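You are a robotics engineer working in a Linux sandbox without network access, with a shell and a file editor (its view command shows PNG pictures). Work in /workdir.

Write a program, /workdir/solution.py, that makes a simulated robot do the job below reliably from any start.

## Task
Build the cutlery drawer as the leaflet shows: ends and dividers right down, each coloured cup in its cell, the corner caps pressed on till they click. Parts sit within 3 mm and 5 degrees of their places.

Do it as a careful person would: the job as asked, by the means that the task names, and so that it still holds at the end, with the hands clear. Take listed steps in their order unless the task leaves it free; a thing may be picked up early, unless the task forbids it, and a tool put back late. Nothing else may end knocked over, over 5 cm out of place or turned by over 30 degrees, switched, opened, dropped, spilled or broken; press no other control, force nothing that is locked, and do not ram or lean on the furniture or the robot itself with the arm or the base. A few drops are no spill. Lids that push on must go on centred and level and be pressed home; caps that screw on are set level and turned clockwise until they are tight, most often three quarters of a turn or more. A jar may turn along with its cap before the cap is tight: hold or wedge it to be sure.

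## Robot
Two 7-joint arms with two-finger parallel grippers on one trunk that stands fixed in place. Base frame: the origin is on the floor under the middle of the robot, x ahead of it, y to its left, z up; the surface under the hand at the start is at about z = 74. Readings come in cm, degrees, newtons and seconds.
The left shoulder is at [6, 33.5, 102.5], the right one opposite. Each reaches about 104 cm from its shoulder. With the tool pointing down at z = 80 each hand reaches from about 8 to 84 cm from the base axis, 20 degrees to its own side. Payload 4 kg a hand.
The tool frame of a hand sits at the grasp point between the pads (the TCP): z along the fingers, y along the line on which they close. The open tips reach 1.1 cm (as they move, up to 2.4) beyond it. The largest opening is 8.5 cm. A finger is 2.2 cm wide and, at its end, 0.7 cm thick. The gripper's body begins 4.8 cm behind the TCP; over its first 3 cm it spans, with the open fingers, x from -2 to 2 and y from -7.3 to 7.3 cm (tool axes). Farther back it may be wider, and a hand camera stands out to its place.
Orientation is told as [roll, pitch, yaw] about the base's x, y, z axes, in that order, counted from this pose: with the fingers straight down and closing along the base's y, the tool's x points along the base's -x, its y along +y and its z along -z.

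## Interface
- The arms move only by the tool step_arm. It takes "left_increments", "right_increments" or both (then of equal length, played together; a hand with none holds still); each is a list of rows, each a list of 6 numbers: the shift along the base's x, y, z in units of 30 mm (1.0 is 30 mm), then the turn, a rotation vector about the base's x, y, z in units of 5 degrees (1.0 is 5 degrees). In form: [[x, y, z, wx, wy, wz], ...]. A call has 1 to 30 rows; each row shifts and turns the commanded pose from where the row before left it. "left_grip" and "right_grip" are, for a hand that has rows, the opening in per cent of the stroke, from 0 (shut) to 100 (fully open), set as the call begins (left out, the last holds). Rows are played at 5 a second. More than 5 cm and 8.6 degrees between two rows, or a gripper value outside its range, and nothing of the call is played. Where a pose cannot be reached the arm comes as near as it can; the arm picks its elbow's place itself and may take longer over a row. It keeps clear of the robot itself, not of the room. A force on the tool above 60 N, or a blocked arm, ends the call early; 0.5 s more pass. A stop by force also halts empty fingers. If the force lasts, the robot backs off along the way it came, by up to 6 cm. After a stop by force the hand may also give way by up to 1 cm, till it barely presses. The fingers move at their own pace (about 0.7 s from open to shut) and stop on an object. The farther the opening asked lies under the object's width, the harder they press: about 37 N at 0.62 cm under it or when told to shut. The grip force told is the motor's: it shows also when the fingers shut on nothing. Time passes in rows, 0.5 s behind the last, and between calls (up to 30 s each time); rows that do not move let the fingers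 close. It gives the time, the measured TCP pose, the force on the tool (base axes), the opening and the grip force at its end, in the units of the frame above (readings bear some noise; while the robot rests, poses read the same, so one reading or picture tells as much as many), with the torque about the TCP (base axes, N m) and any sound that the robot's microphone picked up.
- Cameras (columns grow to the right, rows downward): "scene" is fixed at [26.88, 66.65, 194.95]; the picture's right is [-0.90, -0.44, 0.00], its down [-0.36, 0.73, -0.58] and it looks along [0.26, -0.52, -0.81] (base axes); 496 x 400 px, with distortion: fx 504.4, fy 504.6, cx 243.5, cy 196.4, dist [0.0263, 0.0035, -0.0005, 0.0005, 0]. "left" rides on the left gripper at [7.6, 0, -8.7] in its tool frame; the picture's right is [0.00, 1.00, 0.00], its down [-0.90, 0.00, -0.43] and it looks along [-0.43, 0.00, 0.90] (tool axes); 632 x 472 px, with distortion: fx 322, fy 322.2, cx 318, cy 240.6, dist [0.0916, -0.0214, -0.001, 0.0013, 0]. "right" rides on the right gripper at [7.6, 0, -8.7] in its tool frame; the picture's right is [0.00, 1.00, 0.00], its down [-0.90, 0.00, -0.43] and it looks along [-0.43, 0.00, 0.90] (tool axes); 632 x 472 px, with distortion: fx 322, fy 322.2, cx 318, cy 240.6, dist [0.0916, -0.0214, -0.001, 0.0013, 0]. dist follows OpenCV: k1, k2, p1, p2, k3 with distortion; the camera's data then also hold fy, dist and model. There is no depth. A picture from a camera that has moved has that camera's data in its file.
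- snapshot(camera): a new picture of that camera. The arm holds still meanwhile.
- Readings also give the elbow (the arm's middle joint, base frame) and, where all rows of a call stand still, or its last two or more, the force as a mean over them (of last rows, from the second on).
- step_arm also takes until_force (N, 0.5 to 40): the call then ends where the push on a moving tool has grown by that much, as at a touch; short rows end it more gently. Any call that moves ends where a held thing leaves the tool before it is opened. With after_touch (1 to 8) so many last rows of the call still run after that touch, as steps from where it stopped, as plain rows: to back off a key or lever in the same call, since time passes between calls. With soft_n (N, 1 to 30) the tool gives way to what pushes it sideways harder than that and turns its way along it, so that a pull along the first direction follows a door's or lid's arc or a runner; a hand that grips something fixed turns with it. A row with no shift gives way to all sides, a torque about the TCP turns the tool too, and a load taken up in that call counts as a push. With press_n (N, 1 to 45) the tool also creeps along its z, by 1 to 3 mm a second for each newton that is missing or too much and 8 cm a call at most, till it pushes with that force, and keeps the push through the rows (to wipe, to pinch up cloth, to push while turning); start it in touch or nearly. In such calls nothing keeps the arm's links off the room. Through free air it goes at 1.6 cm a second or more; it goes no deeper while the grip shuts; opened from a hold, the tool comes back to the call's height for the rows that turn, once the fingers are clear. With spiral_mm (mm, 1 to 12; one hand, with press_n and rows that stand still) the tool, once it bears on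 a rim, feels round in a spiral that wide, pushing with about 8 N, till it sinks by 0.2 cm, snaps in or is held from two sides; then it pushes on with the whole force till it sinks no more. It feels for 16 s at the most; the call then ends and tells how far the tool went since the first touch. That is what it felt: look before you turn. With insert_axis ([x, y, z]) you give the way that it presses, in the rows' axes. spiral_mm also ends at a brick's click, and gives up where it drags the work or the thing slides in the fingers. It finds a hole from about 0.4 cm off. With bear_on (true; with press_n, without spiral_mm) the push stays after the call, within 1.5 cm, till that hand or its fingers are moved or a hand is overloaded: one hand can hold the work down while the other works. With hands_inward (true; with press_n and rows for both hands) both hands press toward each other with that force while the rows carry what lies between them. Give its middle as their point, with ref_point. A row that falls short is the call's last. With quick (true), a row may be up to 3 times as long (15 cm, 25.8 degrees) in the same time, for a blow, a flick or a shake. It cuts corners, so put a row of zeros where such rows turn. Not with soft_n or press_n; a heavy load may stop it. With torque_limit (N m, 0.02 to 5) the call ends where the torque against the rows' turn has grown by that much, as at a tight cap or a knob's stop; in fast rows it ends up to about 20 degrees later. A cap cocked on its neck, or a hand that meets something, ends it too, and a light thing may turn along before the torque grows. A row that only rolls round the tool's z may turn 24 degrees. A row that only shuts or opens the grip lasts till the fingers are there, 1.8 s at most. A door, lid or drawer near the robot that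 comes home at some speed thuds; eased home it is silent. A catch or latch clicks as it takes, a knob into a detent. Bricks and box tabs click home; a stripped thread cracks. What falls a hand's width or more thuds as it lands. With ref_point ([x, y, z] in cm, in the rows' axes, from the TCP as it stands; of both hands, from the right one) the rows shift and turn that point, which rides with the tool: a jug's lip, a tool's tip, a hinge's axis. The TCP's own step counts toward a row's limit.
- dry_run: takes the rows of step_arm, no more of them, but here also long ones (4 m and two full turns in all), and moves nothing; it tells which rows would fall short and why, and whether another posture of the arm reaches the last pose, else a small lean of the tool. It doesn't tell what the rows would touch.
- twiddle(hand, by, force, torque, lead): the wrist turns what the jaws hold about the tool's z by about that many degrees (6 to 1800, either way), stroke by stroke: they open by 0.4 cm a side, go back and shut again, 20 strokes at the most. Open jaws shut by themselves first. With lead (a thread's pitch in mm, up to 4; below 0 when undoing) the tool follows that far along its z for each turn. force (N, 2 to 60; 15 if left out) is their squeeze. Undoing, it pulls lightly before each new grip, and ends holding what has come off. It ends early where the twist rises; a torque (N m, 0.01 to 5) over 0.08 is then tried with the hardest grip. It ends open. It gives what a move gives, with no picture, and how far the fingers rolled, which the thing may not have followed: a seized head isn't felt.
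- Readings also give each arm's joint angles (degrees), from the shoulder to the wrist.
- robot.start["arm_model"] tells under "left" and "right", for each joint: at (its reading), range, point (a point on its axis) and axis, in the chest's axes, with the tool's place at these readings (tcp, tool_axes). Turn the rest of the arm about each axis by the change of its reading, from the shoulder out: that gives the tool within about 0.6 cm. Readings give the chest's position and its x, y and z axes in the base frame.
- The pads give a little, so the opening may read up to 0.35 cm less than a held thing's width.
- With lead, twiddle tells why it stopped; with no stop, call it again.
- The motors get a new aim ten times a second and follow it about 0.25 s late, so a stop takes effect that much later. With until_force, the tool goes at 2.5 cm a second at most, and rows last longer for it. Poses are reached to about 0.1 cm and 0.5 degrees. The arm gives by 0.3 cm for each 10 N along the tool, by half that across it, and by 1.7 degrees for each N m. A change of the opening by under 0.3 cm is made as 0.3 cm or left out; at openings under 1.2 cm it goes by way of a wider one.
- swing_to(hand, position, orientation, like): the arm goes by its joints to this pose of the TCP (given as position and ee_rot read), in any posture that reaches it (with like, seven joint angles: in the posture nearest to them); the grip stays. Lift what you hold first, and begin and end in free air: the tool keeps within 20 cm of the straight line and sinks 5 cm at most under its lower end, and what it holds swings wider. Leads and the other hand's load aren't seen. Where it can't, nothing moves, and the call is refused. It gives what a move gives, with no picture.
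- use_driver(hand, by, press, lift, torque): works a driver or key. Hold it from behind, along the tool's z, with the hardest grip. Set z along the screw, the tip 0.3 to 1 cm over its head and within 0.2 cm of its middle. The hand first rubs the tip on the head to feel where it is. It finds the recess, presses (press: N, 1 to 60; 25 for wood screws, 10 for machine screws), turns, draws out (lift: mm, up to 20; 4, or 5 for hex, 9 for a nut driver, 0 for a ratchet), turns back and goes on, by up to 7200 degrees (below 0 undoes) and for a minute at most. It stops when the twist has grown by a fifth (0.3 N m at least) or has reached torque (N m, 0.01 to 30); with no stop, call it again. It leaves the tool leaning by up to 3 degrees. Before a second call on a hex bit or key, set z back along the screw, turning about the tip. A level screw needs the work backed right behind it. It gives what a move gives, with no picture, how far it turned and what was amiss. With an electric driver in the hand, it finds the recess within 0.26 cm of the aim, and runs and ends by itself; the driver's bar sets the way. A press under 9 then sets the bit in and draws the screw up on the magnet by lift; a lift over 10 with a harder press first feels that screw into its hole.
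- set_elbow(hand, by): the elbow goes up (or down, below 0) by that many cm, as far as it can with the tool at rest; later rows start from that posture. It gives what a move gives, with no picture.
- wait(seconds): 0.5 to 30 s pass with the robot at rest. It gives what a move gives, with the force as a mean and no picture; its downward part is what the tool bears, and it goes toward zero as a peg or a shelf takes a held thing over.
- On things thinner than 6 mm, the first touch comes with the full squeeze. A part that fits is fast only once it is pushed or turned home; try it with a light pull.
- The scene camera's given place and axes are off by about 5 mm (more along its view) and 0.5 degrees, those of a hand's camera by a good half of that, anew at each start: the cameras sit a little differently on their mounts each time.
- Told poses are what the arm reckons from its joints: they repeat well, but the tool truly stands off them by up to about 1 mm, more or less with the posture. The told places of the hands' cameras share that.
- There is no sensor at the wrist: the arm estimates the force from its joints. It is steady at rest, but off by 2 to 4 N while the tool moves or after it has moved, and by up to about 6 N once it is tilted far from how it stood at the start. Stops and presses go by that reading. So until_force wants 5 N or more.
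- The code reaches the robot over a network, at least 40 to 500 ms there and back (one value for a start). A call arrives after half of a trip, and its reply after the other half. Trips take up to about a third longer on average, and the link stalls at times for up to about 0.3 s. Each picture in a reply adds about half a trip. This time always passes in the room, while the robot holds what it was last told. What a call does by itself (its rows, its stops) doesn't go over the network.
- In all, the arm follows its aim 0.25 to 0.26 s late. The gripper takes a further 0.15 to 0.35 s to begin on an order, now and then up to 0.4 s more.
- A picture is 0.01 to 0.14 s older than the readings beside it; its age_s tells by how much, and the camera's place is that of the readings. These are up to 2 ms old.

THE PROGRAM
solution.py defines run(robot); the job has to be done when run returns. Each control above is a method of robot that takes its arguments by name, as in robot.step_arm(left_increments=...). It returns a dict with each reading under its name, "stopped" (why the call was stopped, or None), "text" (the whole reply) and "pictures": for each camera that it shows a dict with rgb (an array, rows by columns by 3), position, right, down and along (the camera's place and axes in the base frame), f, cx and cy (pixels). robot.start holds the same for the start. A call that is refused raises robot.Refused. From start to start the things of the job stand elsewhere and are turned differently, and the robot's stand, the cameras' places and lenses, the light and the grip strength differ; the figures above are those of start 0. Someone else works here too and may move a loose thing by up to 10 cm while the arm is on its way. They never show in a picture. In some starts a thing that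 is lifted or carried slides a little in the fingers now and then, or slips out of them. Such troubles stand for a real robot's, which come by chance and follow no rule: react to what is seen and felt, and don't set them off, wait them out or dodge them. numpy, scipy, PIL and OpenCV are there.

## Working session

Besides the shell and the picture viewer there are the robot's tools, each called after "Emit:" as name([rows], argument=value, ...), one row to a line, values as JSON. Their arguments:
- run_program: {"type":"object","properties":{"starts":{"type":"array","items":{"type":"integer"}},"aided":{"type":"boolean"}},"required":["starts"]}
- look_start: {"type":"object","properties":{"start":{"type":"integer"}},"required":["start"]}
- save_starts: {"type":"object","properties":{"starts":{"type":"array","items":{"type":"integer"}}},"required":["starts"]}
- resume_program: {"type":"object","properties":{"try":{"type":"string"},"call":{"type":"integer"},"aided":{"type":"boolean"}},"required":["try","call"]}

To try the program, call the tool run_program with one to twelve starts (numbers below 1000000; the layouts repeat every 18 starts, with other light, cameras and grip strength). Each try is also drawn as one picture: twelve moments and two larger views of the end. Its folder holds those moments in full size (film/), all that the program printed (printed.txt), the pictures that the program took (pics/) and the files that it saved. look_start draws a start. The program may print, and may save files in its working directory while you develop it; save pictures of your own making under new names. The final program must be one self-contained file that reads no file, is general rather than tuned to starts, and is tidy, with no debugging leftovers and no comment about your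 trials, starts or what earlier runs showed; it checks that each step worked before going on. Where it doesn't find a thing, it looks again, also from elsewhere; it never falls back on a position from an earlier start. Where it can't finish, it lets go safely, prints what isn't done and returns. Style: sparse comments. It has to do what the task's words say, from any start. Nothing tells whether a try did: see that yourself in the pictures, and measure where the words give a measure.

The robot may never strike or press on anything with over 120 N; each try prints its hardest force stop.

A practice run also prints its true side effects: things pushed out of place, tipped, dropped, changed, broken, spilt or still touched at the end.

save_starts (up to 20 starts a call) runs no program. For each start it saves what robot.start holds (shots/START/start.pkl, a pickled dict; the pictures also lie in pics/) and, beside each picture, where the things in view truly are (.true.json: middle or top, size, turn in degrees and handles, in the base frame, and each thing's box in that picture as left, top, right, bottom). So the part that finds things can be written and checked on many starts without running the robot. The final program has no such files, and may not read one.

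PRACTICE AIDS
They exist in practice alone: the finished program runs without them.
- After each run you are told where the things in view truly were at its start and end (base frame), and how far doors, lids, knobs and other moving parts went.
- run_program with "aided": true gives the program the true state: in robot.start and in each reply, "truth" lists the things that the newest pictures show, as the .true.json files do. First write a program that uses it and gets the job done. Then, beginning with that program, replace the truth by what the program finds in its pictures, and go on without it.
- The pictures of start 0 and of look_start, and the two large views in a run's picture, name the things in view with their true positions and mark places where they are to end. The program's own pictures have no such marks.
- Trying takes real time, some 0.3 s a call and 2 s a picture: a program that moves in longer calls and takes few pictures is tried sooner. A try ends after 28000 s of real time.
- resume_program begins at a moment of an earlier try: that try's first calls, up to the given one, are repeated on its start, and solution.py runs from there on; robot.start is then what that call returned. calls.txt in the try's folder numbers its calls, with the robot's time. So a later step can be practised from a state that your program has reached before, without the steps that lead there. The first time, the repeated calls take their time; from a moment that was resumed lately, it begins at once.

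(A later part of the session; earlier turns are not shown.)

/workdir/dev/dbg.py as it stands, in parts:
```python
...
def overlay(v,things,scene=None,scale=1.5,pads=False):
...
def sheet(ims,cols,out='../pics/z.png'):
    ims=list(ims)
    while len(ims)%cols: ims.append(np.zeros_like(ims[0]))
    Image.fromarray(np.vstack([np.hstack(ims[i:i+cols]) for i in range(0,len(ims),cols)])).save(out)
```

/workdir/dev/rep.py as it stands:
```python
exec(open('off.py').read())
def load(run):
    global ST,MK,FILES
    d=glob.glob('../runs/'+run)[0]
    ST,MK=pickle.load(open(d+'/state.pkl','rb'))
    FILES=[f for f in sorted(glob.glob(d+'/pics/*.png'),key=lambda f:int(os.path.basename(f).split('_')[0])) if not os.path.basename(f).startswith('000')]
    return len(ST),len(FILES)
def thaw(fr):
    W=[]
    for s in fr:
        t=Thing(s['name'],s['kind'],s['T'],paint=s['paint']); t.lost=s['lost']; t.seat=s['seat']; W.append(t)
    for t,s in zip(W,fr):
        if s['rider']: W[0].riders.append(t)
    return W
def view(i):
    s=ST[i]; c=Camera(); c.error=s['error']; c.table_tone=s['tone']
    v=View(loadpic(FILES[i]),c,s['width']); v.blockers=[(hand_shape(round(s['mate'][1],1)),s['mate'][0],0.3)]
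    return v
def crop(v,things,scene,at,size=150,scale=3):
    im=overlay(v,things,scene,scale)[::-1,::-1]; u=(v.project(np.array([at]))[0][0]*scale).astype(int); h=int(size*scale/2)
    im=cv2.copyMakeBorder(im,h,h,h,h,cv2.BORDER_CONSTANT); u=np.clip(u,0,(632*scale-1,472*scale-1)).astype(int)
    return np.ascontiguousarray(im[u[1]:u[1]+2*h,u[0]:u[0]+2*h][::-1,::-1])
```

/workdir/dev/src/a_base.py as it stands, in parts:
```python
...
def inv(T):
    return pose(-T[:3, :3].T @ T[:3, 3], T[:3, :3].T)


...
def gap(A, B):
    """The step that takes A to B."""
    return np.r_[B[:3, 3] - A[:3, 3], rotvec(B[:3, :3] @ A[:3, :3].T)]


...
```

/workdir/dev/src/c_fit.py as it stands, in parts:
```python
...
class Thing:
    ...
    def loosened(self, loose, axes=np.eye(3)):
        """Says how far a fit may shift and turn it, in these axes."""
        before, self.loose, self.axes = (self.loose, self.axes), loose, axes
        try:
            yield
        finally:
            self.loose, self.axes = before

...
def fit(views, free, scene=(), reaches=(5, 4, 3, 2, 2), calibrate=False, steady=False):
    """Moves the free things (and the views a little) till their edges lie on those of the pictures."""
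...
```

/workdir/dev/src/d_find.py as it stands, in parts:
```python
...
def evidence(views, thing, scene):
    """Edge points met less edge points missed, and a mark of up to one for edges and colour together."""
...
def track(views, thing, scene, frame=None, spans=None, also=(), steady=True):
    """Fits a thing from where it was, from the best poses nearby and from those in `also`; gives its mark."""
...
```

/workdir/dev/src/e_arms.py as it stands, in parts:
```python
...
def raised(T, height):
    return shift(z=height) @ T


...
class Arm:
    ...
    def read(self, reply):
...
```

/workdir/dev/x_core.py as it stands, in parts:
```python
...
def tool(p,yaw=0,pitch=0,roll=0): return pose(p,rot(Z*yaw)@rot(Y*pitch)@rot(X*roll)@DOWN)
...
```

```bash
cd /workdir/dev; sed -n 44,100p ../runs/031_start59/log.txt | cut -c1-130; sed -n 132,160p ../runs/031_start59/log.txt | grep -v seen| cut -c1-130
```

```text
   seen 34 front [62.78 23.   73.92] -89.0 0.94
   seen 35 front [62.72 23.03 73.91] -89.0 0.89
   round [ 0.11 -0.02  0.01 -0.13  0.04  0.1 ]
   gripped 1.61 1.6
   seen 37 shell [51.91 -4.34 73.98] 86.84 0.86
   in hand 0.66 [-0.12 -0.1  -0.04 -0.64 -0.05  0.02] [ 0.08 -0.14 -0.04 -0.02 -0.07  0.04]
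   at 9.13 9.05 0.29 [ 0.29  0.03 -9.09  1.03  0.19  0.04]
   seen 39 shell [51.94 -4.36 73.96] 86.91 0.9
   in hand 0.76 [-0.01  0.01 -0.01  0.06 -0.01 -0.  ] [ 0.06 -0.18 -0.03  0.01 -0.09 -0.01]
   at 7.45 7.45 0.02 [-0.    0.02 -7.45 -0.14 -0.02  0.01]
   seen 41 shell [51.77 -4.33 73.98] 86.96 0.88
   in hand 0.7 [ 0.07 -0.04  0.01 -0.23  0.02 -0.04] [ 0.07 -0.09 -0.02 -0.09 -0.05  0.04]
   at 5.86 5.86 0.12 [-0.07  0.09 -5.86 -0.06 -0.01  0.02]
   seen 43 shell [51.82 -4.27 73.98] 86.9 0.93
   in hand 0.64 [ 0.03 -0.07 -0.02 -0.51 -0.09 -0.14] [ 0.04 -0.04 -0.06  0.   -0.1   0.  ]
   at 2.46 2.44 0.17 [-0.12  0.1  -2.45  0.58  0.01  0.05]
   seen 45 shell [51.72 -4.83 73.98] 86.86 0.88
   in hand 0.66 [-0.07  0.04 -0.04  0.19 -0.09 -0.1 ] [ 0.07 -0.11  0.03 -0.18 -0.05  0.01]
   at -0.03 -0.05 0.85 [-0.07 -0.82  0.04  0.2  -0.09  0.19]
   seen 47 shell [51.81 -4.23 73.96] 86.66 0.92
   in hand 0.69 [ 0.01 -0.06 -0.   -0.41  0.08 -0.07] [ 0.05 -0.17 -0.04 -0.03 -0.05 -0.04]
   at 7.37 7.36 0.95 [-0.08  0.94 -7.36  0.66 -0.01 -0.02]
   seen 49 shell [51.8  -4.24 73.96] 86.67 0.89
   in hand 0.78 [-0.01 -0.01  0.01 -0.05 -0.04 -0.  ] [ 0.05 -0.17 -0.03  0.   -0.05  0.04]
   at 7.57 7.54 0.04 [ 0.03  0.01 -7.56 -0.21 -0.06  0.08]
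   seen 51 shell [51.86 -4.22 74.05] 86.73 0.8
   in hand 0.63 [ 0.09 -0.    0.03  0.02 -0.07  0.01] [ 0.09 -0.16 -0.01  0.   -0.15 -0.02]
   at 5.75 5.71 0.02 [ 0.01 -0.01 -5.73  0.1   0.12  0.06]
   seen 53 shell [51.74 -4.18 73.98] 86.78 0.92
   in hand 0.7 [-0.11  0.06 -0.03  0.35  0.1   0.02] [ 0.04 -0.1  -0.   -0.06 -0.09  0.02]
   at 2.58 2.56 0.06 [ 0.01 -0.05 -2.57 -0.26 -0.02  0.1 ]
    left 332.8 stopped in row 5 (left hand): force  [-0.6 -1.7 -3.7] 1.61
   seen 55 shell [51.71 -4.21 73.96] 86.75 0.9
   in hand 0.68 [ 0.   -0.03  0.   -0.19  0.16 -0.01] [ 0.02 -0.15 -0.03 -0.07 -0.11 -0.  ]
   at 1.48 1.45 0.09 [ 0.   -0.08 -1.46 -0.03 -0.08  0.06]
   seen 57 shell [51.75 -4.22 73.99] 86.83 0.93
   in hand 0.67 [-0.02  0.01  0.    0.04  0.01 -0.15] [ 0.06 -0.15  0.01 -0.07 -0.1   0.02]
   at 2.44 2.43 0.06 [ 0.03 -0.03 -2.44 -0.16 -0.02  0.11]
    left 340.3 stopped in row 3 (left hand): force  [-0.3 -1.1 -6.7] 1.61
   seen 59 shell [51.7  -4.29 74.  ] 86.87 0.93
   in hand 0.67 [ 0.01 -0.02  0.   -0.13  0.08  0.  ] [ 0.06 -0.14 -0.   -0.06 -0.1   0.  ]
   at 2.43 2.36 0.03 [ 0.01 -0.02 -2.39  0.13 -0.22  0.02]
   seen 61 shell [51.69 -4.28 73.98] 86.89 0.92
   in hand 0.68 [ 0.01  0.01  0.    0.08 -0.07 -0.01] [ 0.03 -0.16  0.01 -0.05 -0.08  0.01]
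   at 3.32 3.29 0.05 [ 0.04 -0.03 -3.3   0.   -0.09  0.06]
    left 348.7 stopped in row 6 (left hand): force  [-0.1 -1.2 -3.3] 1.61
   seen 63 shell [51.68 -4.29 73.99] 86.89 0.9
   in hand 0.69 [ 0.03 -0.    0.    0.01  0.24 -0.09] [ 0.07 -0.09 -0.03 -0.04 -0.08  0.  ]
   at 2.97 2.95 0.03 [ 0.01  0.01 -2.96 -0.25 -0.05  0.07]
   seen 65 shell [51.76 -4.3  74.01] 87.01 0.86
   in hand 0.59 [ 0.04 -0.    0.   -0.02 -0.16 -0.02] [ 0.09 -0.15 -0.   -0.04 -0.1  -0.03]
   at 4.02 3.93 0.03 [ 0.02 -0.01 -3.98 -0.02  0.27 -0.07]
   seen 67 shell [51.65 -4.34 73.98] 86.99 0.94
   in hand 0.67 [-0.07  0.01 -0.01  0.05  0.02 -0.02] [ 0.05 -0.14  0.   -0.08 -0.07  0.03]
   at 2.44 2.35 0.02 [ 0.   -0.02 -2.4   0.24 -0.28  0.03]
   seen 69 shell [51.58 -4.9  73.97] 87.16 0.85
   in hand 0.67 [ 0.01 -0.   -0.   -0.03  0.08  0.01] [ 0.06 -0.1   0.01 -0.12 -0.12  0.02]
!! the front does not go in
== 2 the front clock 416.2 cpu 71
 plan the front 3.7 left seat 1.6 [ 50.74 -24.36  74.76]
   in hand 0.75 [-0.01 -0.07  0.01 -0.44 -0.05 -0.02] [ 0.08 -0.13  0.04  0.   -0.07  0.04]
   at 8.95 8.89 0.86 [ 0.03  0.83 -8.92  0.56 -0.21  0.16]
   in hand 0.75 [-0.01  0.01  0.    0.06 -0.01  0.01] [ 0.06 -0.1   0.   -0.01 -0.06  0.01]
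   at 7.56 7.56 0.08 [-0.02 -0.06 -7.56 -0.19 -0.02  0.07]
   in hand 0.7 [ 0.05  0.01 -0.    0.11  0.15 -0.11] [ 0.08 -0.12 -0.02 -0.07 -0.06  0.  ]
   at 5.76 5.71 0.02 [-0.01  0.01 -5.74 -0.09 -0.14 -0.06]
   in hand 0.73 [-0.08  0.   -0.   -0.01  0.13 -0.03] [ 0.07 -0.08  0.01 -0.05 -0.1   0.04]
   at 2.54 2.46 0.07 [ 0.05 -0.03 -2.5  -0.03 -0.24  0.11]
   in hand 0.69 [ 0.03 -0.02 -0.01 -0.18 -0.   -0.16] [ 0.06 -0.07  0.05 -0.09 -0.15  0.04]
   at -0.01 -0.04 0.06 [-0.02  0.05  0.02  0.26  0.09  0.04]
   inspect front 0.91 -0.04 0.13 [ 0.05  0.12 -0.04  0.48  0.02  0.04]
== 3 a cross divider clock 451.5 cpu 79
 plan a cross divider 0.0 right seat 0.6 [52.01  6.81 74.74]
   round [-0.03  0.    0.07 -0.08 -0.22 -0.07]
   gripped 0.6 0.6
   in hand 0.94 [-0.   -0.02  0.   -0.3  -0.14 -0.2 ] [-0.   -0.    0.06 -0.02 -0.01 -0.16]
   at 8.87 8.85 0.02 [-0.    0.01 -8.86  0.29  0.02  0.03]
```

```bash
cd /workdir/dev; sed -n '/== 4 /,/== 5 /p' ../runs/031_start55/log.txt | cut -c1-130 | head -50
```

```text
== 4 a long divider clock 401.7 cpu 70
 plan a long divider 0.5 right seat 0.6 [68.67 -1.67 74.78]
   seen 80 long divider [46.53  7.31 74.48] -98.05 0.93
   seen 81 long divider [46.52  7.39 74.48] -97.97 0.81
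   round [-0.08 -0.05 -0.02 -0.5  -0.04 -0.18]
   gripped 0.61 0.6
   seen 83 shell [65.5  -2.02 74.  ] -84.74 0.93
   in hand 0.92 [ 0.06 -0.13 -0.01 -0.51 -0.58  0.01] [ 0.   -0.07  0.04 -0.06 -0.03  0.06]
   at 9.14 8.71 0.21 [ 0.02  0.18 -8.92  0.59  0.7   0.27]
   seen 85 shell [65.5  -2.   74.01] -84.74 0.94
   in hand 0.94 [ 0.01  0.01  0.01 -0.02 -0.07 -0.  ] [-0.01 -0.06  0.06 -0.04 -0.04  0.05]
   at 7.51 7.49 0.07 [-0.05 -0.03 -7.5   0.02  0.13 -0.06]
   seen 87 shell [65.51 -1.98 74.03] -84.71 0.94
   in hand 0.85 [-0.   -0.   -0.01  0.03  0.03 -0.03] [ 0.   -0.04  0.07 -0.05 -0.04  0.05]
   at 5.82 5.79 0.05 [ 0.01 -0.05 -5.8  -0.05  0.1  -0.01]
   seen 89 shell [65.52 -2.01 74.  ] -84.66 0.93
   in hand 0.93 [ 0.01 -0.01 -0.01  0.07 -0.06  0.04] [-0.01 -0.08  0.04 -0.06 -0.03  0.09]
   at 3.1 3.03 0.05 [ 0.02  0.04 -3.07  0.12 -0.27  0.01]
   seen 91 shell [65.49 -1.94 74.03] -84.67 0.93
   in hand 0.39 [ 0.02  0.02 -0.25 -0.84 -0.48  0.02] [-0.04 -0.01  0.09 -0.04 -0.03  0.07]
   at 1.59 1.04 0.07 [-0.04  0.05 -1.32  0.78  0.73  0.  ]
   seen 93 shell [65.52 -2.   74.02] -84.65 0.94
   in hand 0.94 [-0.02 -0.    0.26  0.78  0.43 -0.05] [-0.02 -0.07  0.07 -0.06 -0.03  0.07]
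   at 2.99 2.56 0.04 [ 0.01 -0.03 -2.78 -0.63 -0.42  0.06]
   seen 95 shell [65.48 -1.95 74.03] -84.68 0.94
   in hand 0.48 [ 0.03 -0.03 -0.2  -0.87 -0.53  0.01] [-0.05 -0.01  0.1  -0.03 -0.02  0.05]
   at 1.64 1.14 0.07 [-0.05  0.04 -1.39  0.75  0.35  0.03]
   seen 97 shell [65.5  -2.   74.01] -84.68 0.93
   in hand 0.95 [-0.02 -0.01  0.19  0.88  0.48  0.02] [-0.02 -0.07  0.05 -0.04 -0.04  0.06]
   at 3.08 2.45 0.03 [ 0.02 -0.02 -2.76 -0.94 -0.31 -0.01]
   seen 99 shell [65.51 -1.99 74.02] -84.69 0.94
   in hand 0.91 [-0.01  0.   -0.01  0.04  0.13 -0.01] [-0.   -0.07  0.05 -0.04 -0.03  0.06]
   at 4.04 3.94 0.05 [ 0.03 -0.03 -3.99 -0.13 -0.19 -0.  ]
   seen 101 shell [65.54 -2.01 73.98] -84.67 0.94
   in hand 0.92 [ 0.01 -0.01  0.02 -0.04 -0.01  0.03] [ 0.02 -0.08  0.02 -0.04 -0.04  0.07]
   at 3.13 3.04 0.05 [ 0.04 -0.03 -3.08 -0.11 -0.22 -0.01]
   seen 103 shell [65.48 -1.95 74.03] -84.68 0.94
   in hand 0.48 [ 0.   -0.03 -0.25 -0.92 -0.21  0.1 ] [-0.05 -0.01  0.09 -0.04 -0.04  0.06]
   at 1.71 0.88 0.15 [-0.05  0.14 -1.3   1.28  0.24 -0.1 ]
   seen 105 shell [65.49 -1.99 74.02] -84.68 0.95
   in hand 0.94 [-0.    0.04  0.26  0.71  0.21 -0.11] [-0.02 -0.05  0.06 -0.04 -0.04  0.06]
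   at 3.21 2.66 0.05 [ 0.02 -0.05 -2.94 -0.84 -0.17 -0.01]
   seen 107 shell [65.5 -2.  74. ] -84.69 0.94
   in hand 0.94 [ 0.01 -0.01 -0.03  0.01 -0.05 -0.01] [-0.   -0.07  0.04 -0.04 -0.04  0.06]
   at 4.12 4.12 0.05 [ 0.03 -0.04 -4.12 -0.01  0.15 -0.04]
   seen 109 shell [65.49 -2.01 74.  ] -84.67 0.94
   in hand 0.94 [-0.    0.    0.02 -0.04  0.02  0.01] [-0.02 -0.07  0.05 -0.05 -0.04  0.06]
   at 3.07 3.05 0.05 [-0.02  0.03 -3.06 -0.04  0.07 -0.05]
   seen 111 shell [65.46 -1.94 74.05] -84.65 0.94
   in hand 0.55 [ 0.   -0.01 -0.23 -0.98 -0.27  0.04] [-0.07 -0.    0.11 -0.04 -0.04  0.07]
```

```bash
cd /workdir/dev; cat > r2.py <<'E'
exec(open('rep.py').read())
ims=[]
for run,i in eval(sys.argv[1]):
    load(run)
    W=thaw(ST[i+2]['things']); vs=[view(i),view(i+1)]
    t=W[ST[i]['load']]; t.T=vs[0].tool@inv(ST[i+2]['hold'])
    with W[0].loosened((0.001,)*6),t.loosened((0.001,)*6): vs[1].sway=(0.1,0.1); fit(vs[1:],[W[0]],W)
    for v in vs: ims.append(np.ascontiguousarray(overlay(v,[t,W[0]]+W[0].riders,W,1.5)))
sheet(ims,2)
E
python3 r2.py "[('031_start59',44),('031_start55',90)]"
```

```text
(no output)
```

View /workdir/pics/z.png

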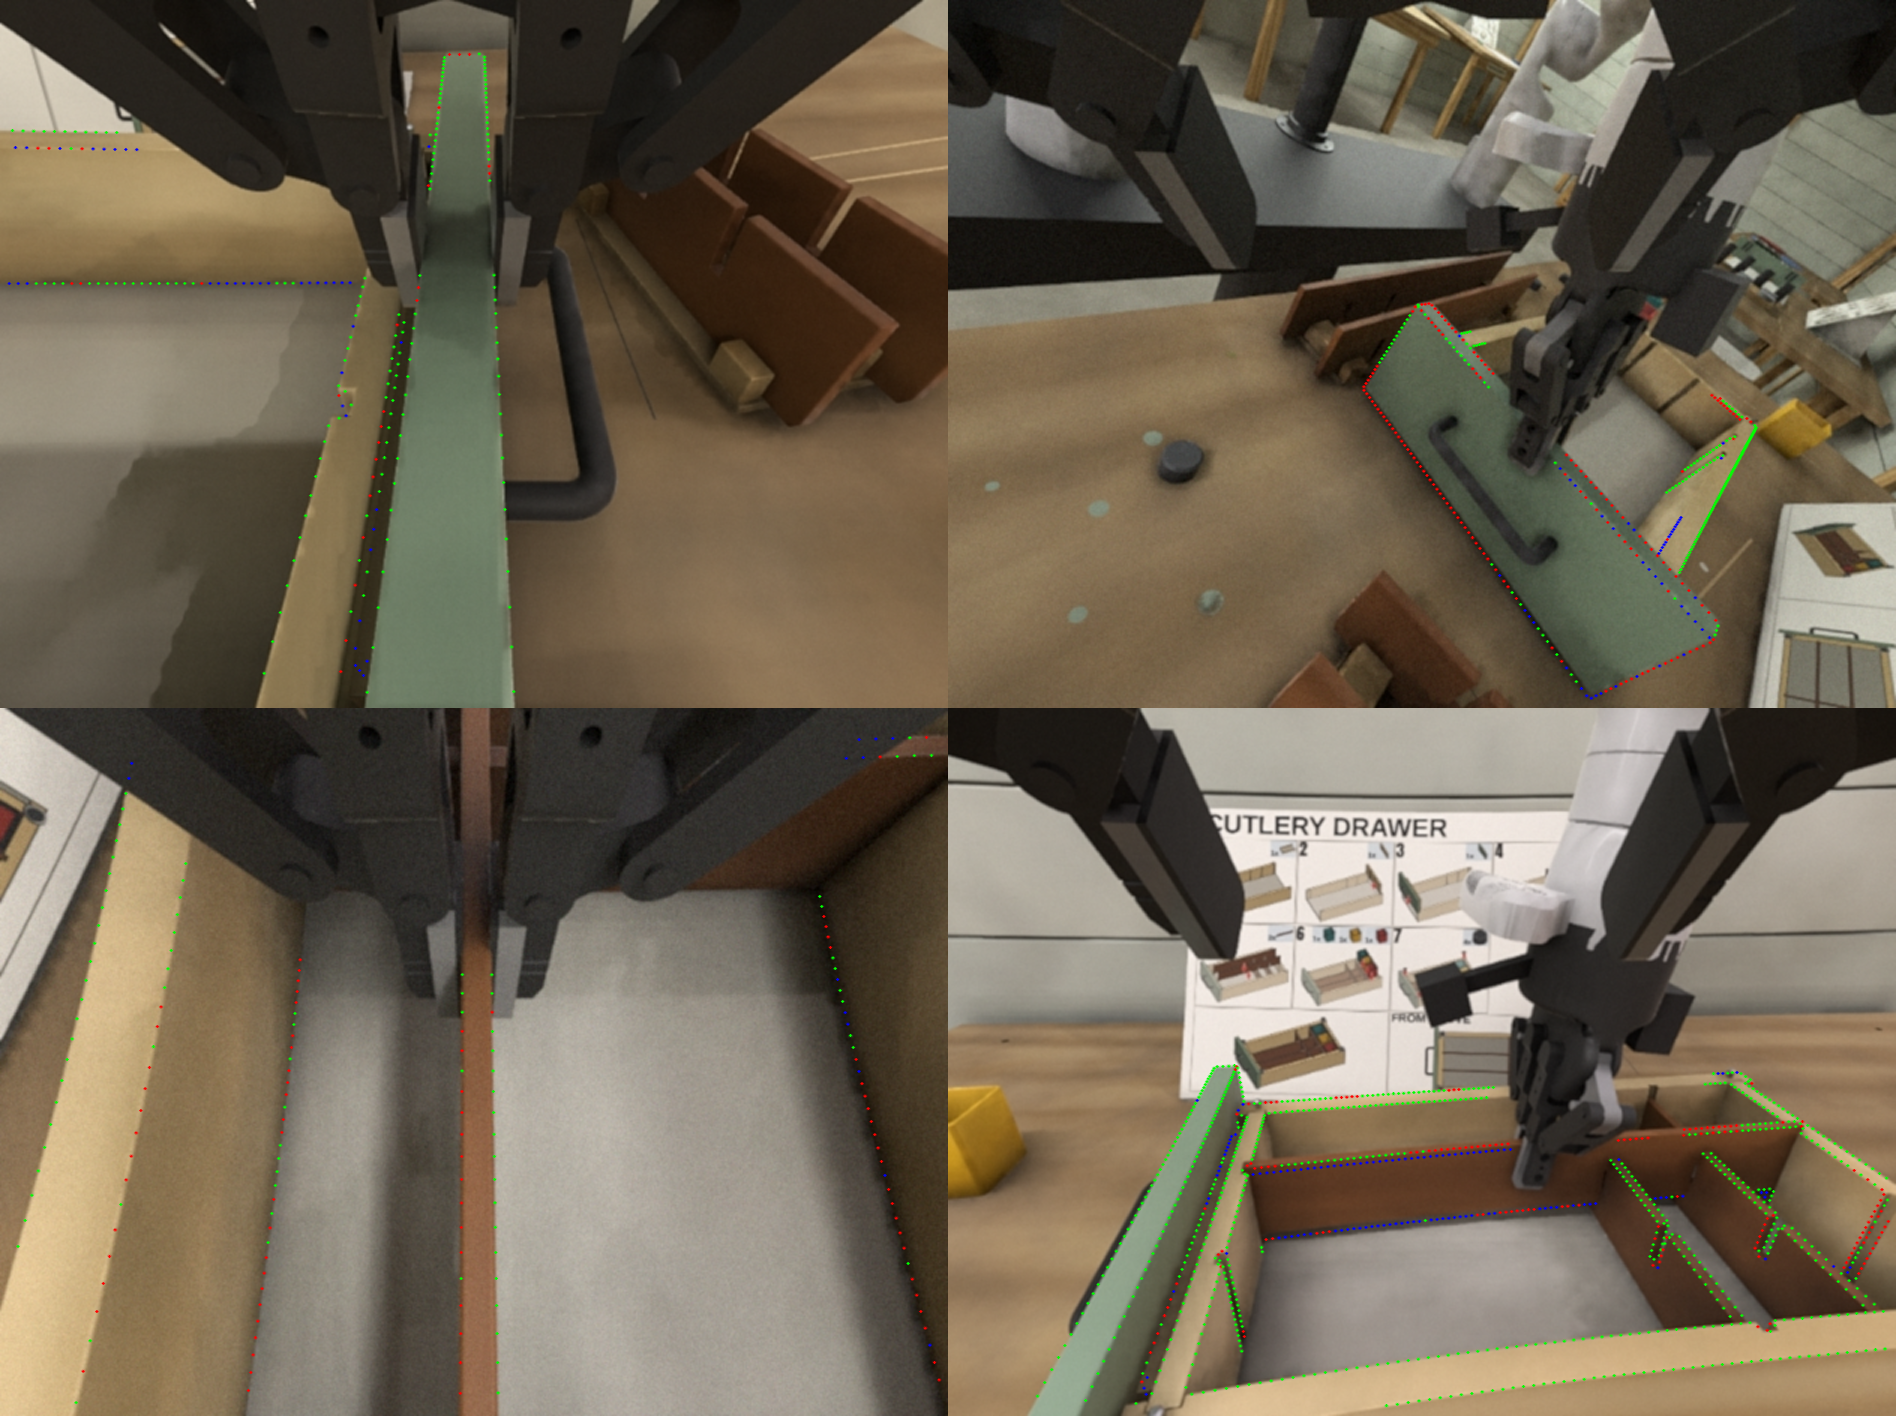

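```bash
cd /workdir/dev; cat > m3.py <<'E'
exec(open('rep.py').read())
run=sys.argv[1]; load(run); ims=[]
for i in eval(sys.argv[2]):
    W=thaw(ST[i]['things']); vs=[view(i),view(i+1)]
    t=W[ST[i]['load']]; tool=vs[0].tool; t.T=tool@inv(ST[i]['hold']); T0=t.T
    vs[1].sway,vs[0].sway=(0.1,0.1),(0.005,0.005)
    with W[0].loosened((1,1,0.1,0.12,0.12,4)): print('shell',track(vs,W[0],W,steady=False),vs[1].error)
    print('prior',[np.round(evidence([v],t,W),2) for v in vs])
    ims.append(np.ascontiguousarray(overlay(vs[1],[t],W,3)[700:1150,500:1800]))
    with t.loosened((0.3, 0.08, 0.3, 0.6, 2.2, 0.6), tool[:3,:3]):
        for dz in np.arange(-0.6,0.61,0.2):
            t.T=raised(T0,dz); fit(vs,[t],W,(4,3,2),steady=True)
            print(round(dz,1),gap(T0,t.T),[np.round(evidence([v],t,W),2) for v in vs])
sheet(ims,1)
E
python3 m3.py 031_start55 "[88,90]"
```

```text
shell 0.9365754625383985 [ 0.015 -0.071  0.037 -0.076  0.004  0.093]
prior [array([22.8 ,  0.74]), array([191.31,   0.92])]
-0.6 [ 0.023  0.007 -0.316  0.129 -0.392 -0.011] [array([22.8 ,  0.66]), array([-74.96,   0.33])]
-0.4 [-0.004  0.01  -0.45  -0.024 -0.355 -0.036] [array([23.4 ,  0.92]), array([-26.39,   0.44])]
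-0.2 [-0.002 -0.008 -0.061 -0.041 -0.081 -0.032] [array([22.8 ,  0.92]), array([193.41,   0.92])]
0.0 [-0.002 -0.01  -0.021  0.026 -0.022 -0.004] [array([22.8 ,  0.77]), array([195.12,   0.92])]
0.2 [-0.005 -0.012 -0.003  0.021  0.016 -0.005] [array([22.8 ,  0.75]), array([191.69,   0.92])]
0.4 [-0.009 -0.018  0.024 -0.029  0.066 -0.006] [array([22.8 ,  0.77]), array([193.22,   0.92])]
0.6 [-0.027 -0.048  0.163 -0.639  0.237 -0.016] [array([22.8 ,  0.85]), array([91.2,  0.7])]
shell 0.9304038700558942 [-0.029 -0.01   0.066 -0.062 -0.036  0.062]
prior [array([20.4 ,  0.87]), array([170.41,   0.94])]
-0.6 [-0.088 -0.011 -0.487  0.001  0.78   0.2  ] [array([23.4 ,  0.92]), array([-46.22,   0.38])]
-0.4 [-0.073  0.101 -0.486 -0.019  0.451  0.131] [array([24.  ,  0.92]), array([-46.8 ,   0.37])]
-0.2 [ 0.001 -0.046 -0.409 -0.056 -0.248 -0.026] [array([22.8 ,  0.92]), array([-34.93,   0.41])]
0.0 [ 0.008  0.058 -0.283 -0.516 -0.438 -0.032] [array([22.8 ,  0.92]), array([-66.22,   0.32])]
0.2 [ 0.009  0.048 -0.176 -0.748 -0.359  0.027] [array([22.8 ,  0.92]), array([-2.43,  0.49])]
0.4 [-0.013  0.073  0.025 -0.063 -0.005 -0.039] [array([18.  ,  0.82]), array([170.57,   0.94])]
0.6 [-0.016  0.058  0.084 -0.175 -0.024 -0.106] [array([16.8,  0.8]), array([165.38,   0.92])]
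```

View /workdir/pics/z.png

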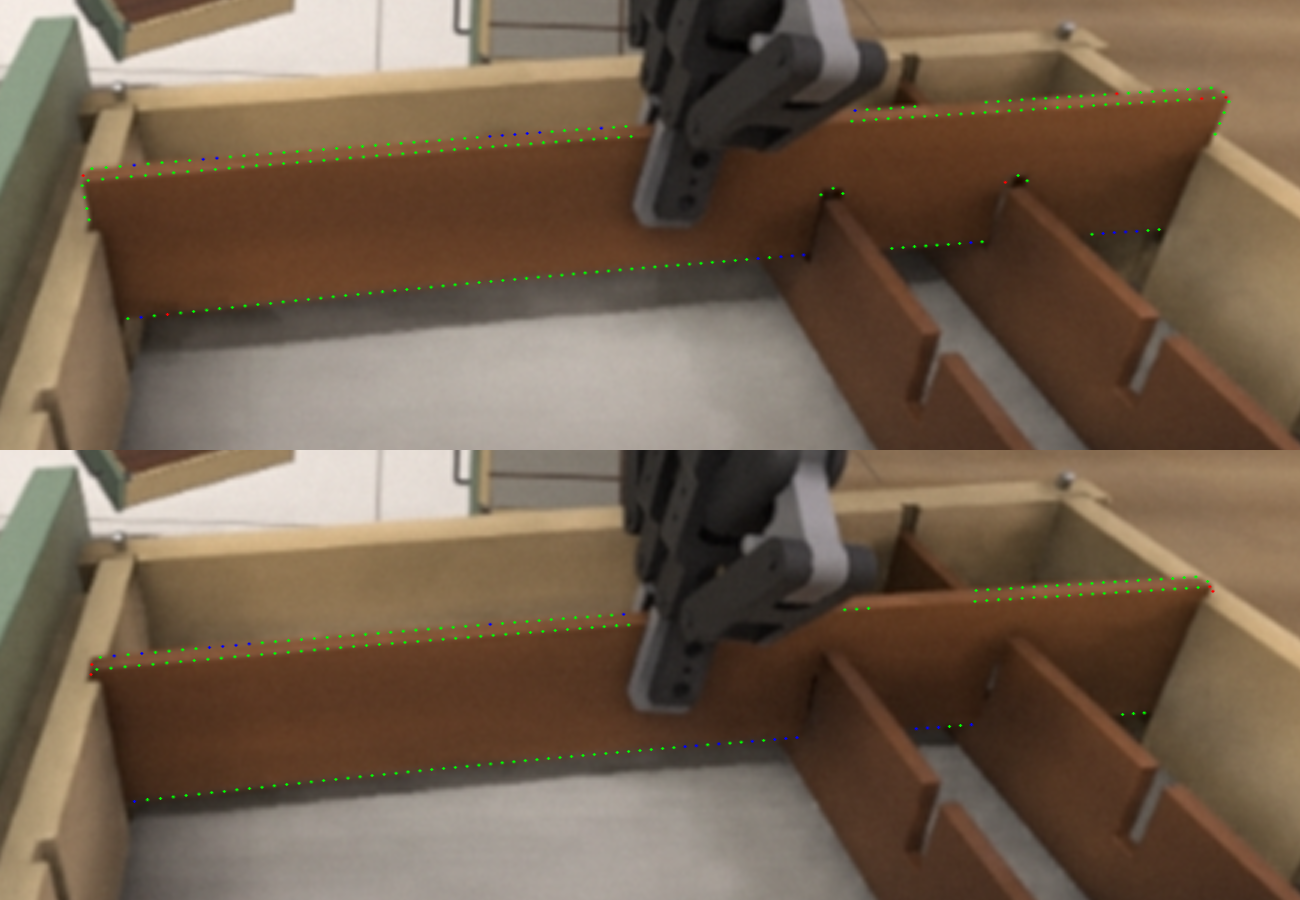

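```bash
cd /workdir/dev; wc -l src/*; cat src/a_base.py src/b_shapes.py
```

```text
   88 src/a_base.py
  202 src/b_shapes.py
  272 src/c_fit.py
  324 src/d_find.py
  312 src/e_arms.py
  237 src/f_plan.py
  506 src/g_job.py
 1941 total
"""Builds the cutlery drawer: finds the parts with the hand cameras, fits their edges and sets them in."""
import collections
import contextlib
import copy
import functools
import itertools

import cv2
import numpy as np
from scipy.optimize import minimize
from scipy.spatial.transform import Rotation

X, Y, Z = np.eye(3)
DOWN = np.diag([-1.0, 1.0, -1.0])
HANDS = ("left", "right")
TABLE = 74.0


def rot(vec):
    return cv2.Rodrigues(np.radians(np.asarray(vec, float)))[0]


def rotvec(R):
    return Rotation.from_matrix(R).as_rotvec(degrees=True)


def pose(p=(0, 0, 0), R=None):
    T = np.eye(4)
    T[:3, 3] = p
    if R is not None:
        T[:3, :3] = R
    return T


def shift(x=0.0, y=0.0, z=0.0):
    return pose((x, y, z))


def turn(x=0.0, y=0.0, z=0.0):
    return pose(R=rot((x, y, z)))


def standing(x, y, yaw, z=TABLE):
    return pose((x, y, z), rot(Z * yaw))


def inv(T):
    return pose(-T[:3, :3].T @ T[:3, 3], T[:3, :3].T)


def apply(T, P):
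    return np.asarray(P, float) @ T[:3, :3].T + T[:3, 3]


def moved(T, step):
    """T shifted by step[:3] and turned about its own origin by step[3:], in the outer axes."""
    return pose(T[:3, 3] + step[:3], rot(step[3:]) @ T[:3, :3])


def gap(A, B):
    """The step that takes A to B."""
    return np.r_[B[:3, 3] - A[:3, 3], rotvec(B[:3, :3] @ A[:3, :3].T)]


def yaw_of(T):
    return np.degrees(np.arctan2(T[1, 0], T[0, 0]))


def tilt_of(T):
    return np.degrees(np.arccos(np.clip(T[2, 2], -1, 1)))


def norm(v):
    return float(np.linalg.norm(v))


def unit(v):
    return v / np.maximum(np.linalg.norm(v, axis=-1, keepdims=True), 1e-9)


def wrap(angle, period=360.0):
    return (angle + period / 2) % period - period / 2


def other(hand):
    return "left" if hand == "right" else "right"


# ---------------------------------------------------------------- shapes (cm; z up from the foot)

class Shape:
    """Boxes that fill a thing, and points along its edges with the normals of the two faces that meet there."""

    def __init__(self, boxes, edges=()):
        self.boxes = np.array(boxes, float).reshape(-1, 3, 2)
        self.lo, self.hi = self.boxes[:, :, 0].min(0), self.boxes[:, :, 1].max(0)
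        self.edges = list(edges)
        if self.edges:
            self.points, self.dirs, self.normals, self.radii, self.weights = map(np.array, zip(*self.edges))
        skin = []
        for box in self.boxes:
            step = np.clip(np.prod(np.ptp(box, axis=1)) ** (1 / 3) / 4, 0.5, 2.0)
            axes = [np.linspace(a, b, int((b - a) / step) + 2) for a, b in box]
            grid = np.stack(np.meshgrid(*axes), -1).reshape(-1, 3)
            skin.append(grid[((grid == box[:, 0]) | (grid == box[:, 1])).any(1)])
        self.skin = np.vstack(skin)
        self.middle = (self.lo + self.hi) / 2
        self.corners = np.array(list(itertools.product(*zip(self.lo, self.hi))))

    def distance(self, points):
        d = np.maximum(self.boxes[:, :, 0] - points[:, None], points[:, None] - self.boxes[:, :, 1])
        return (np.linalg.norm(np.maximum(d, 0), axis=2) + np.minimum(d.max(2), 0)).min(1)

    def hides(self, points, eye, pad):
        d = eye - points
        d = np.where(np.abs(d) < 1e-9, 1e-9, d)[:, None]
        a = (self.boxes[:, :, 0] - pad - points[:, None]) / d
        b = (self.boxes[:, :, 1] + pad - points[:, None]) / d
        enter, leave = np.minimum(a, b).max(2), np.maximum(a, b).min(2)
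        return ((leave > np.maximum(enter, 0)) & (enter < 1)).any(1)


def edge(a, b, n1, n2, radius=0.0, weight=1.0, step=0.4):
    a, b = np.array(a, float), np.array(b, float)
    count = max(1, int(norm(b - a) / step))
    return [(a + (b - a) * (i + 0.5) / count, (b - a) / norm(b - a), (n1, n2), radius, weight) for i in range(count)]


def carved(adds, cuts=(), bevel=0.07, edges=(), boxes=()):
    """The shape of some boxes less others."""
    adds, cuts = [np.reshape(np.array(b, float), (-1, 3, 2)) for b in (adds, cuts)]
    ticks = [np.unique(np.round(np.r_[adds[:, a], cuts[:, a]], 4)) for a in range(3)]
    full = np.zeros([len(t) + 1 for t in ticks], int)
    for value, group in ((1, adds), (0, cuts)):
        for box in group:
            full[tuple(slice(*(np.searchsorted(ticks[a], box[a] - 1e-3) + 1)) for a in range(3))] = value
    edges, boxes = list(edges), list(boxes)
    for a, b, c in ((0, 1, 2), (1, 2, 0), (2, 0, 1)):
        A, B, C = np.eye(3)[[a, b, c]]
        for j, k in itertools.product(range(len(ticks[b])), range(len(ticks[c]))):
            at = 0
            for cells, run in itertools.groupby(map(tuple, full.transpose(a, b, c)[:, j:j + 2, k:k + 2].reshape(-1, 4))):
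                length = len(list(run))
                if sum(cells) % 2:
                    convex = sum(cells) == 1
                    odd = cells.index(int(convex))
                    sign = 1 if convex else -1
                    base = B * ticks[b][j] + C * ticks[c][k]
                    edges += edge(base + A * ticks[a][at - 1], base + A * ticks[a][at + length - 1],
                                  B * sign * (1 - odd // 2 * 2), C * sign * (1 - odd % 2 * 2),
                                  bevel * convex, 1.0 if convex else 0.3)
                at += length
    left = full.copy()
    for low in np.argwhere(full):
        if left[tuple(low)]:
            high = low + 1
            for a in (0, 2, 1):
                while full[tuple(map(slice, low, high + np.eye(3, dtype=int)[a]))].all():
                    high[a] += 1
            left[tuple(map(slice, low, high))] = 0
            boxes.append([(ticks[a][low[a] - 1], ticks[a][high[a] - 1]) for a in range(3)])
    return Shape([np.reshape(b, (3, 2)) for b in boxes], edges)


def both_x(x0, x1, *rest):
    return [(x0, x1, *rest), (-x1, -x0, *rest)]


def both_y(x0, x1, y0, y1, z0, z1):
    return [(x0, x1, y0, y1, z0, z1), (x0, x1, -y1, -y0, z0, z1)]


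def ring(radius, z, slopes, weight=1.0, count=24):
    """A circle between two faces whose normals rise by these angles."""
    outs = [rot(Z * 360 * i / count) @ X for i in range(count)]
    return [(out * radius + Z * z, np.cross(Z, out), [out * np.cos(a) + Z * np.sin(a) for a in np.radians(slopes)], 0, weight)
            for out in outs]


def post(x, y, z0, z1, radius, step=0.15):
    """The two outlines of an upright cylinder: one normal of zero marks them."""
    return sum((edge((x, y, z0), (x, y, z1), Z * side, Z * 0, radius, 1.0, step) for side in (1, -1)), [])


def discs(radius, z0, z1):
    return [(-radius * np.cos(a), radius * np.cos(a), -radius * np.sin(a), radius * np.sin(a), z0, z1)
            for a in np.radians((15, 35, 55, 75))]


def cup_shape(top=2.8, foot=2.68, height=6.6, wall=0.25, corner=0.42, lip=0.11):
    edges, boxes = [], []
    for k in range(4):
        R = rot(Z * 90 * k)
        u, v = R @ X, R @ Y
        for half, z, normals, weight in ((top, height, (u, Z), 1.0), (top - wall, height, (-u, Z), 0.4),
                                         (foot, 0.0, (u, -Z), 0.5)):
            edges += edge(u * half - v * 2.1 + Z * z, u * half + v * 2.1 + Z * z, *normals, lip, weight, 0.3)
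        edges += edge((u + v) * foot + Z * 0.2, (u + v) * top + Z * (height - 0.1), u, v, corner, 0.7)
    for z0, z1 in ((0, 2.2), (2.2, 4.4), (4.4, height)):
        half = foot + (top - foot) * z0 / height - 0.05
        boxes += both_x(half - wall + 0.12, half, 0.2 - half, half - 0.2, z0, z1)
        boxes += both_y(0.2 - half, half - 0.2, half - wall + 0.12, half, z0, z1)
    return Shape(boxes + [(-2.4, 2.4, -2.4, 2.4, 0, 0.3)], edges)


def cap_shape(radius=1.05, height=1.3, top=0.95, shoulder=1.12, socket=0.27):
    return Shape(discs(top - 0.02, 0, height - 0.05),
                 ring(top, height, (90, 27)) + ring(radius, shoulder, (27, 0), 0.6) + ring(radius, 0, (0, -90), 0.6)
                 + ring(socket, 0, (-90, -90), 1.0, 12) + post(0, 0, 0.1, shoulder, radius))


def stand_shape(half):
    return carved([(-half, half, -3.6, 3.6, 0, 0.5)] + both_x(half - 2, half, -3.6, 3.6, 0, 2),
                  both_y(-half, half, 1.9, 2.6, 0.5, 2))


def pad_shape(inner=4.27, grey=4.41, outer=4.92, half=1.1, tip=1.1, root=-2.65):
    """The open fingers' pads as their own camera sees them."""
    edges = []
    for s in (1, -1):
        for x, y in ((-half, inner), (half, grey), (half, outer)):
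            edges += edge((x, y * s, root + 0.3), (x, y * s, tip - 0.7), X, X, 0, 0.1, 0.15)
        for z in (root, tip - 0.35):
            edges += edge((half, (grey + 0.05) * s, z), (half, (outer - 0.05) * s, z), X, X, 0, 0.1, 0.04)
        edges += edge((-0.5, inner * s, tip), (0.5, inner * s, tip), X, X, 0, 0.1, 0.15)
    return Shape([(0, 0, 0, 0, 0, 0)], edges)


FLOOR, RIM, GROOVE = 0.8, 7.5, 0.72
CROSS_AT, END_AT, LONG_AT = (5.5, 11.9), 18.6, 3.2
PIN_X, PIN_Y, PIN_TOP = 18.6, 10.1, 8.2
SLOTS = [(x - GROOVE / 2, x + GROOVE / 2) for x in CROSS_AT]
PANEL_GROOVES = both_y(0.2, 0.6, LONG_AT - GROOVE / 2, LONG_AT + GROOVE / 2, 0, 6.7)
PANEL = (-0.6, 0.6, -9.65, 9.65, 0, 6.7)
SHAPES = {
    "shell": carved(both_y(-20, 20, 9.3, 10.8, 0, RIM) + [(-20, 20, -9.3, 9.3, 0, FLOOR)],
                    [box for x0, x1 in SLOTS + [(17.94, 19.26), (-19.26, -17.94)]
                     for box in both_y(x0, x1, 9.3, 9.71, FLOOR, RIM)]),
    "back": carved([PANEL], PANEL_GROOVES),
    "front": carved([PANEL, (-1.5, -0.6, -8, 8, 0, 6.0), (-3.1, -1.5, -12.3, 12.3, 0, 9.2)], PANEL_GROOVES,
                    boxes=[(-6.05, -5.3, -5, 5, 4.65, 5.3)] + both_y(-5.3, -3.1, 4.4, 5.2, 4.65, 5.3)),
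    "cross": carved([(-9.65, 9.65, -0.3, 0.3, 0, 5.5)],
                    both_x(LONG_AT - GROOVE / 2, LONG_AT + GROOVE / 2, -0.3, 0.3, 2.7, 5.5)),
    "long": carved([(-18.35, 18.35, -0.3, 0.3, 0, 5.5)], [(x0, x1, -0.3, 0.3, 0, 2.8) for x0, x1 in SLOTS]),
    "cup": cup_shape(),
    "cap": cap_shape(),
    "long stand": stand_shape(16.2),
    "short stand": stand_shape(8.2),
    "leaflet": carved([(-20.9, 20.9, 0, 0.3, 0, 30.2)], bevel=0.0),
    "pads": pad_shape(),
}


def dabs(*boxes):
    """Points on the faces of boxes, clear of their edges."""
    points = []
    for box, a in itertools.product(np.reshape(boxes, (-1, 3, 2)), range(3)):
        spans = np.ptp(box, axis=1)
        axes = [np.linspace(*box[i], 2 * int(spans[i] / max(0.6, spans.max() / 12)) + 3)[1::2] for i in range(3)]
        axes[a] = box[a]
        points.append(np.stack(np.meshgrid(*axes), -1).reshape(-1, 3))
    return np.vstack(points)


PAINTED = {"shell": (-17, 17, -8.5, 8.5, FLOOR, FLOOR), "back": PANEL, "front": (-3.1, -1.5, -12.3, 12.3, 0, 9.2),
           "cross": (-9.65, 9.65, -0.3, 0.3, 0, 5.5), "long": (-18.35, 18.35, -0.3, 0.3, 0, 5.5),
           "cup": (-2.7, 2.7, -2.7, 2.7, 0, 6.6), "cap": (-0.7, 0.7, -0.7, 0.7, 0, 1.3)}
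DABS = {kind: dabs(box) for kind, box in PAINTED.items()}
SOLIDS = {kind: Shape([box]) for kind, box in PAINTED.items()}
SQUARE = np.array([(x, y, 0) for x in (-1, -0.4, 0.4, 1) for y in (-1, -0.4, 0.4, 1) if abs(x) != abs(y)])
# points on the rim of a thing's opening, and points within it
MOUTHS = {"cup": (SQUARE * 2.67 + Z * 6.65, SQUARE * 1.8 + Z * 6.65), "cap": (SQUARE * 0.65 - Z * 0.05, SQUARE * 0.06 - Z * 0.05)}


def tip_reach(width):
    """How far the fingertips stand out beyond the TCP."""
    return np.sqrt(5.75 ** 2 - (width / 2 - 0.57) ** 2) - 3.3


@functools.lru_cache(None)
def hand_shape(width, camera=True):
    y, z = width / 2, tip_reach(width)
    boxes = (both_y(-1.1, 1.1, y, y + 0.8, z - 3.75, z - 0.25) + both_y(-0.85, 0.85, y, y + 0.8, z - 0.25, z)
             + both_y(-0.8, 0.8, y + 0.8, y + 1.35, z - 3, z - 0.9)
             + both_y(-1.4, 1.4, y + 0.5, y + 2.4, z - 5.2, z - 3) + both_y(-2, 2, y, y + 3.3, -8.5, z - 4.2)
             + [(-2, 2, -y - 0.1, y + 0.1, -8.5, -5.2), (-3, 3, -6.4, 6.4, -10, -6.4), (-4, 4, -4, 4, -14, -8.5),
                (-6.6, -4, -2.2, 2.2, -13.5, -7.8), (-4.6, 4.6, -4.6, 4.6, -34, -14)])
    return Shape(boxes + [(4, 10.5, -2.6, 2.6, -12.5, -7.6), (4, 8, -4.6, 4.6, -18, -13.5)] * camera)
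```

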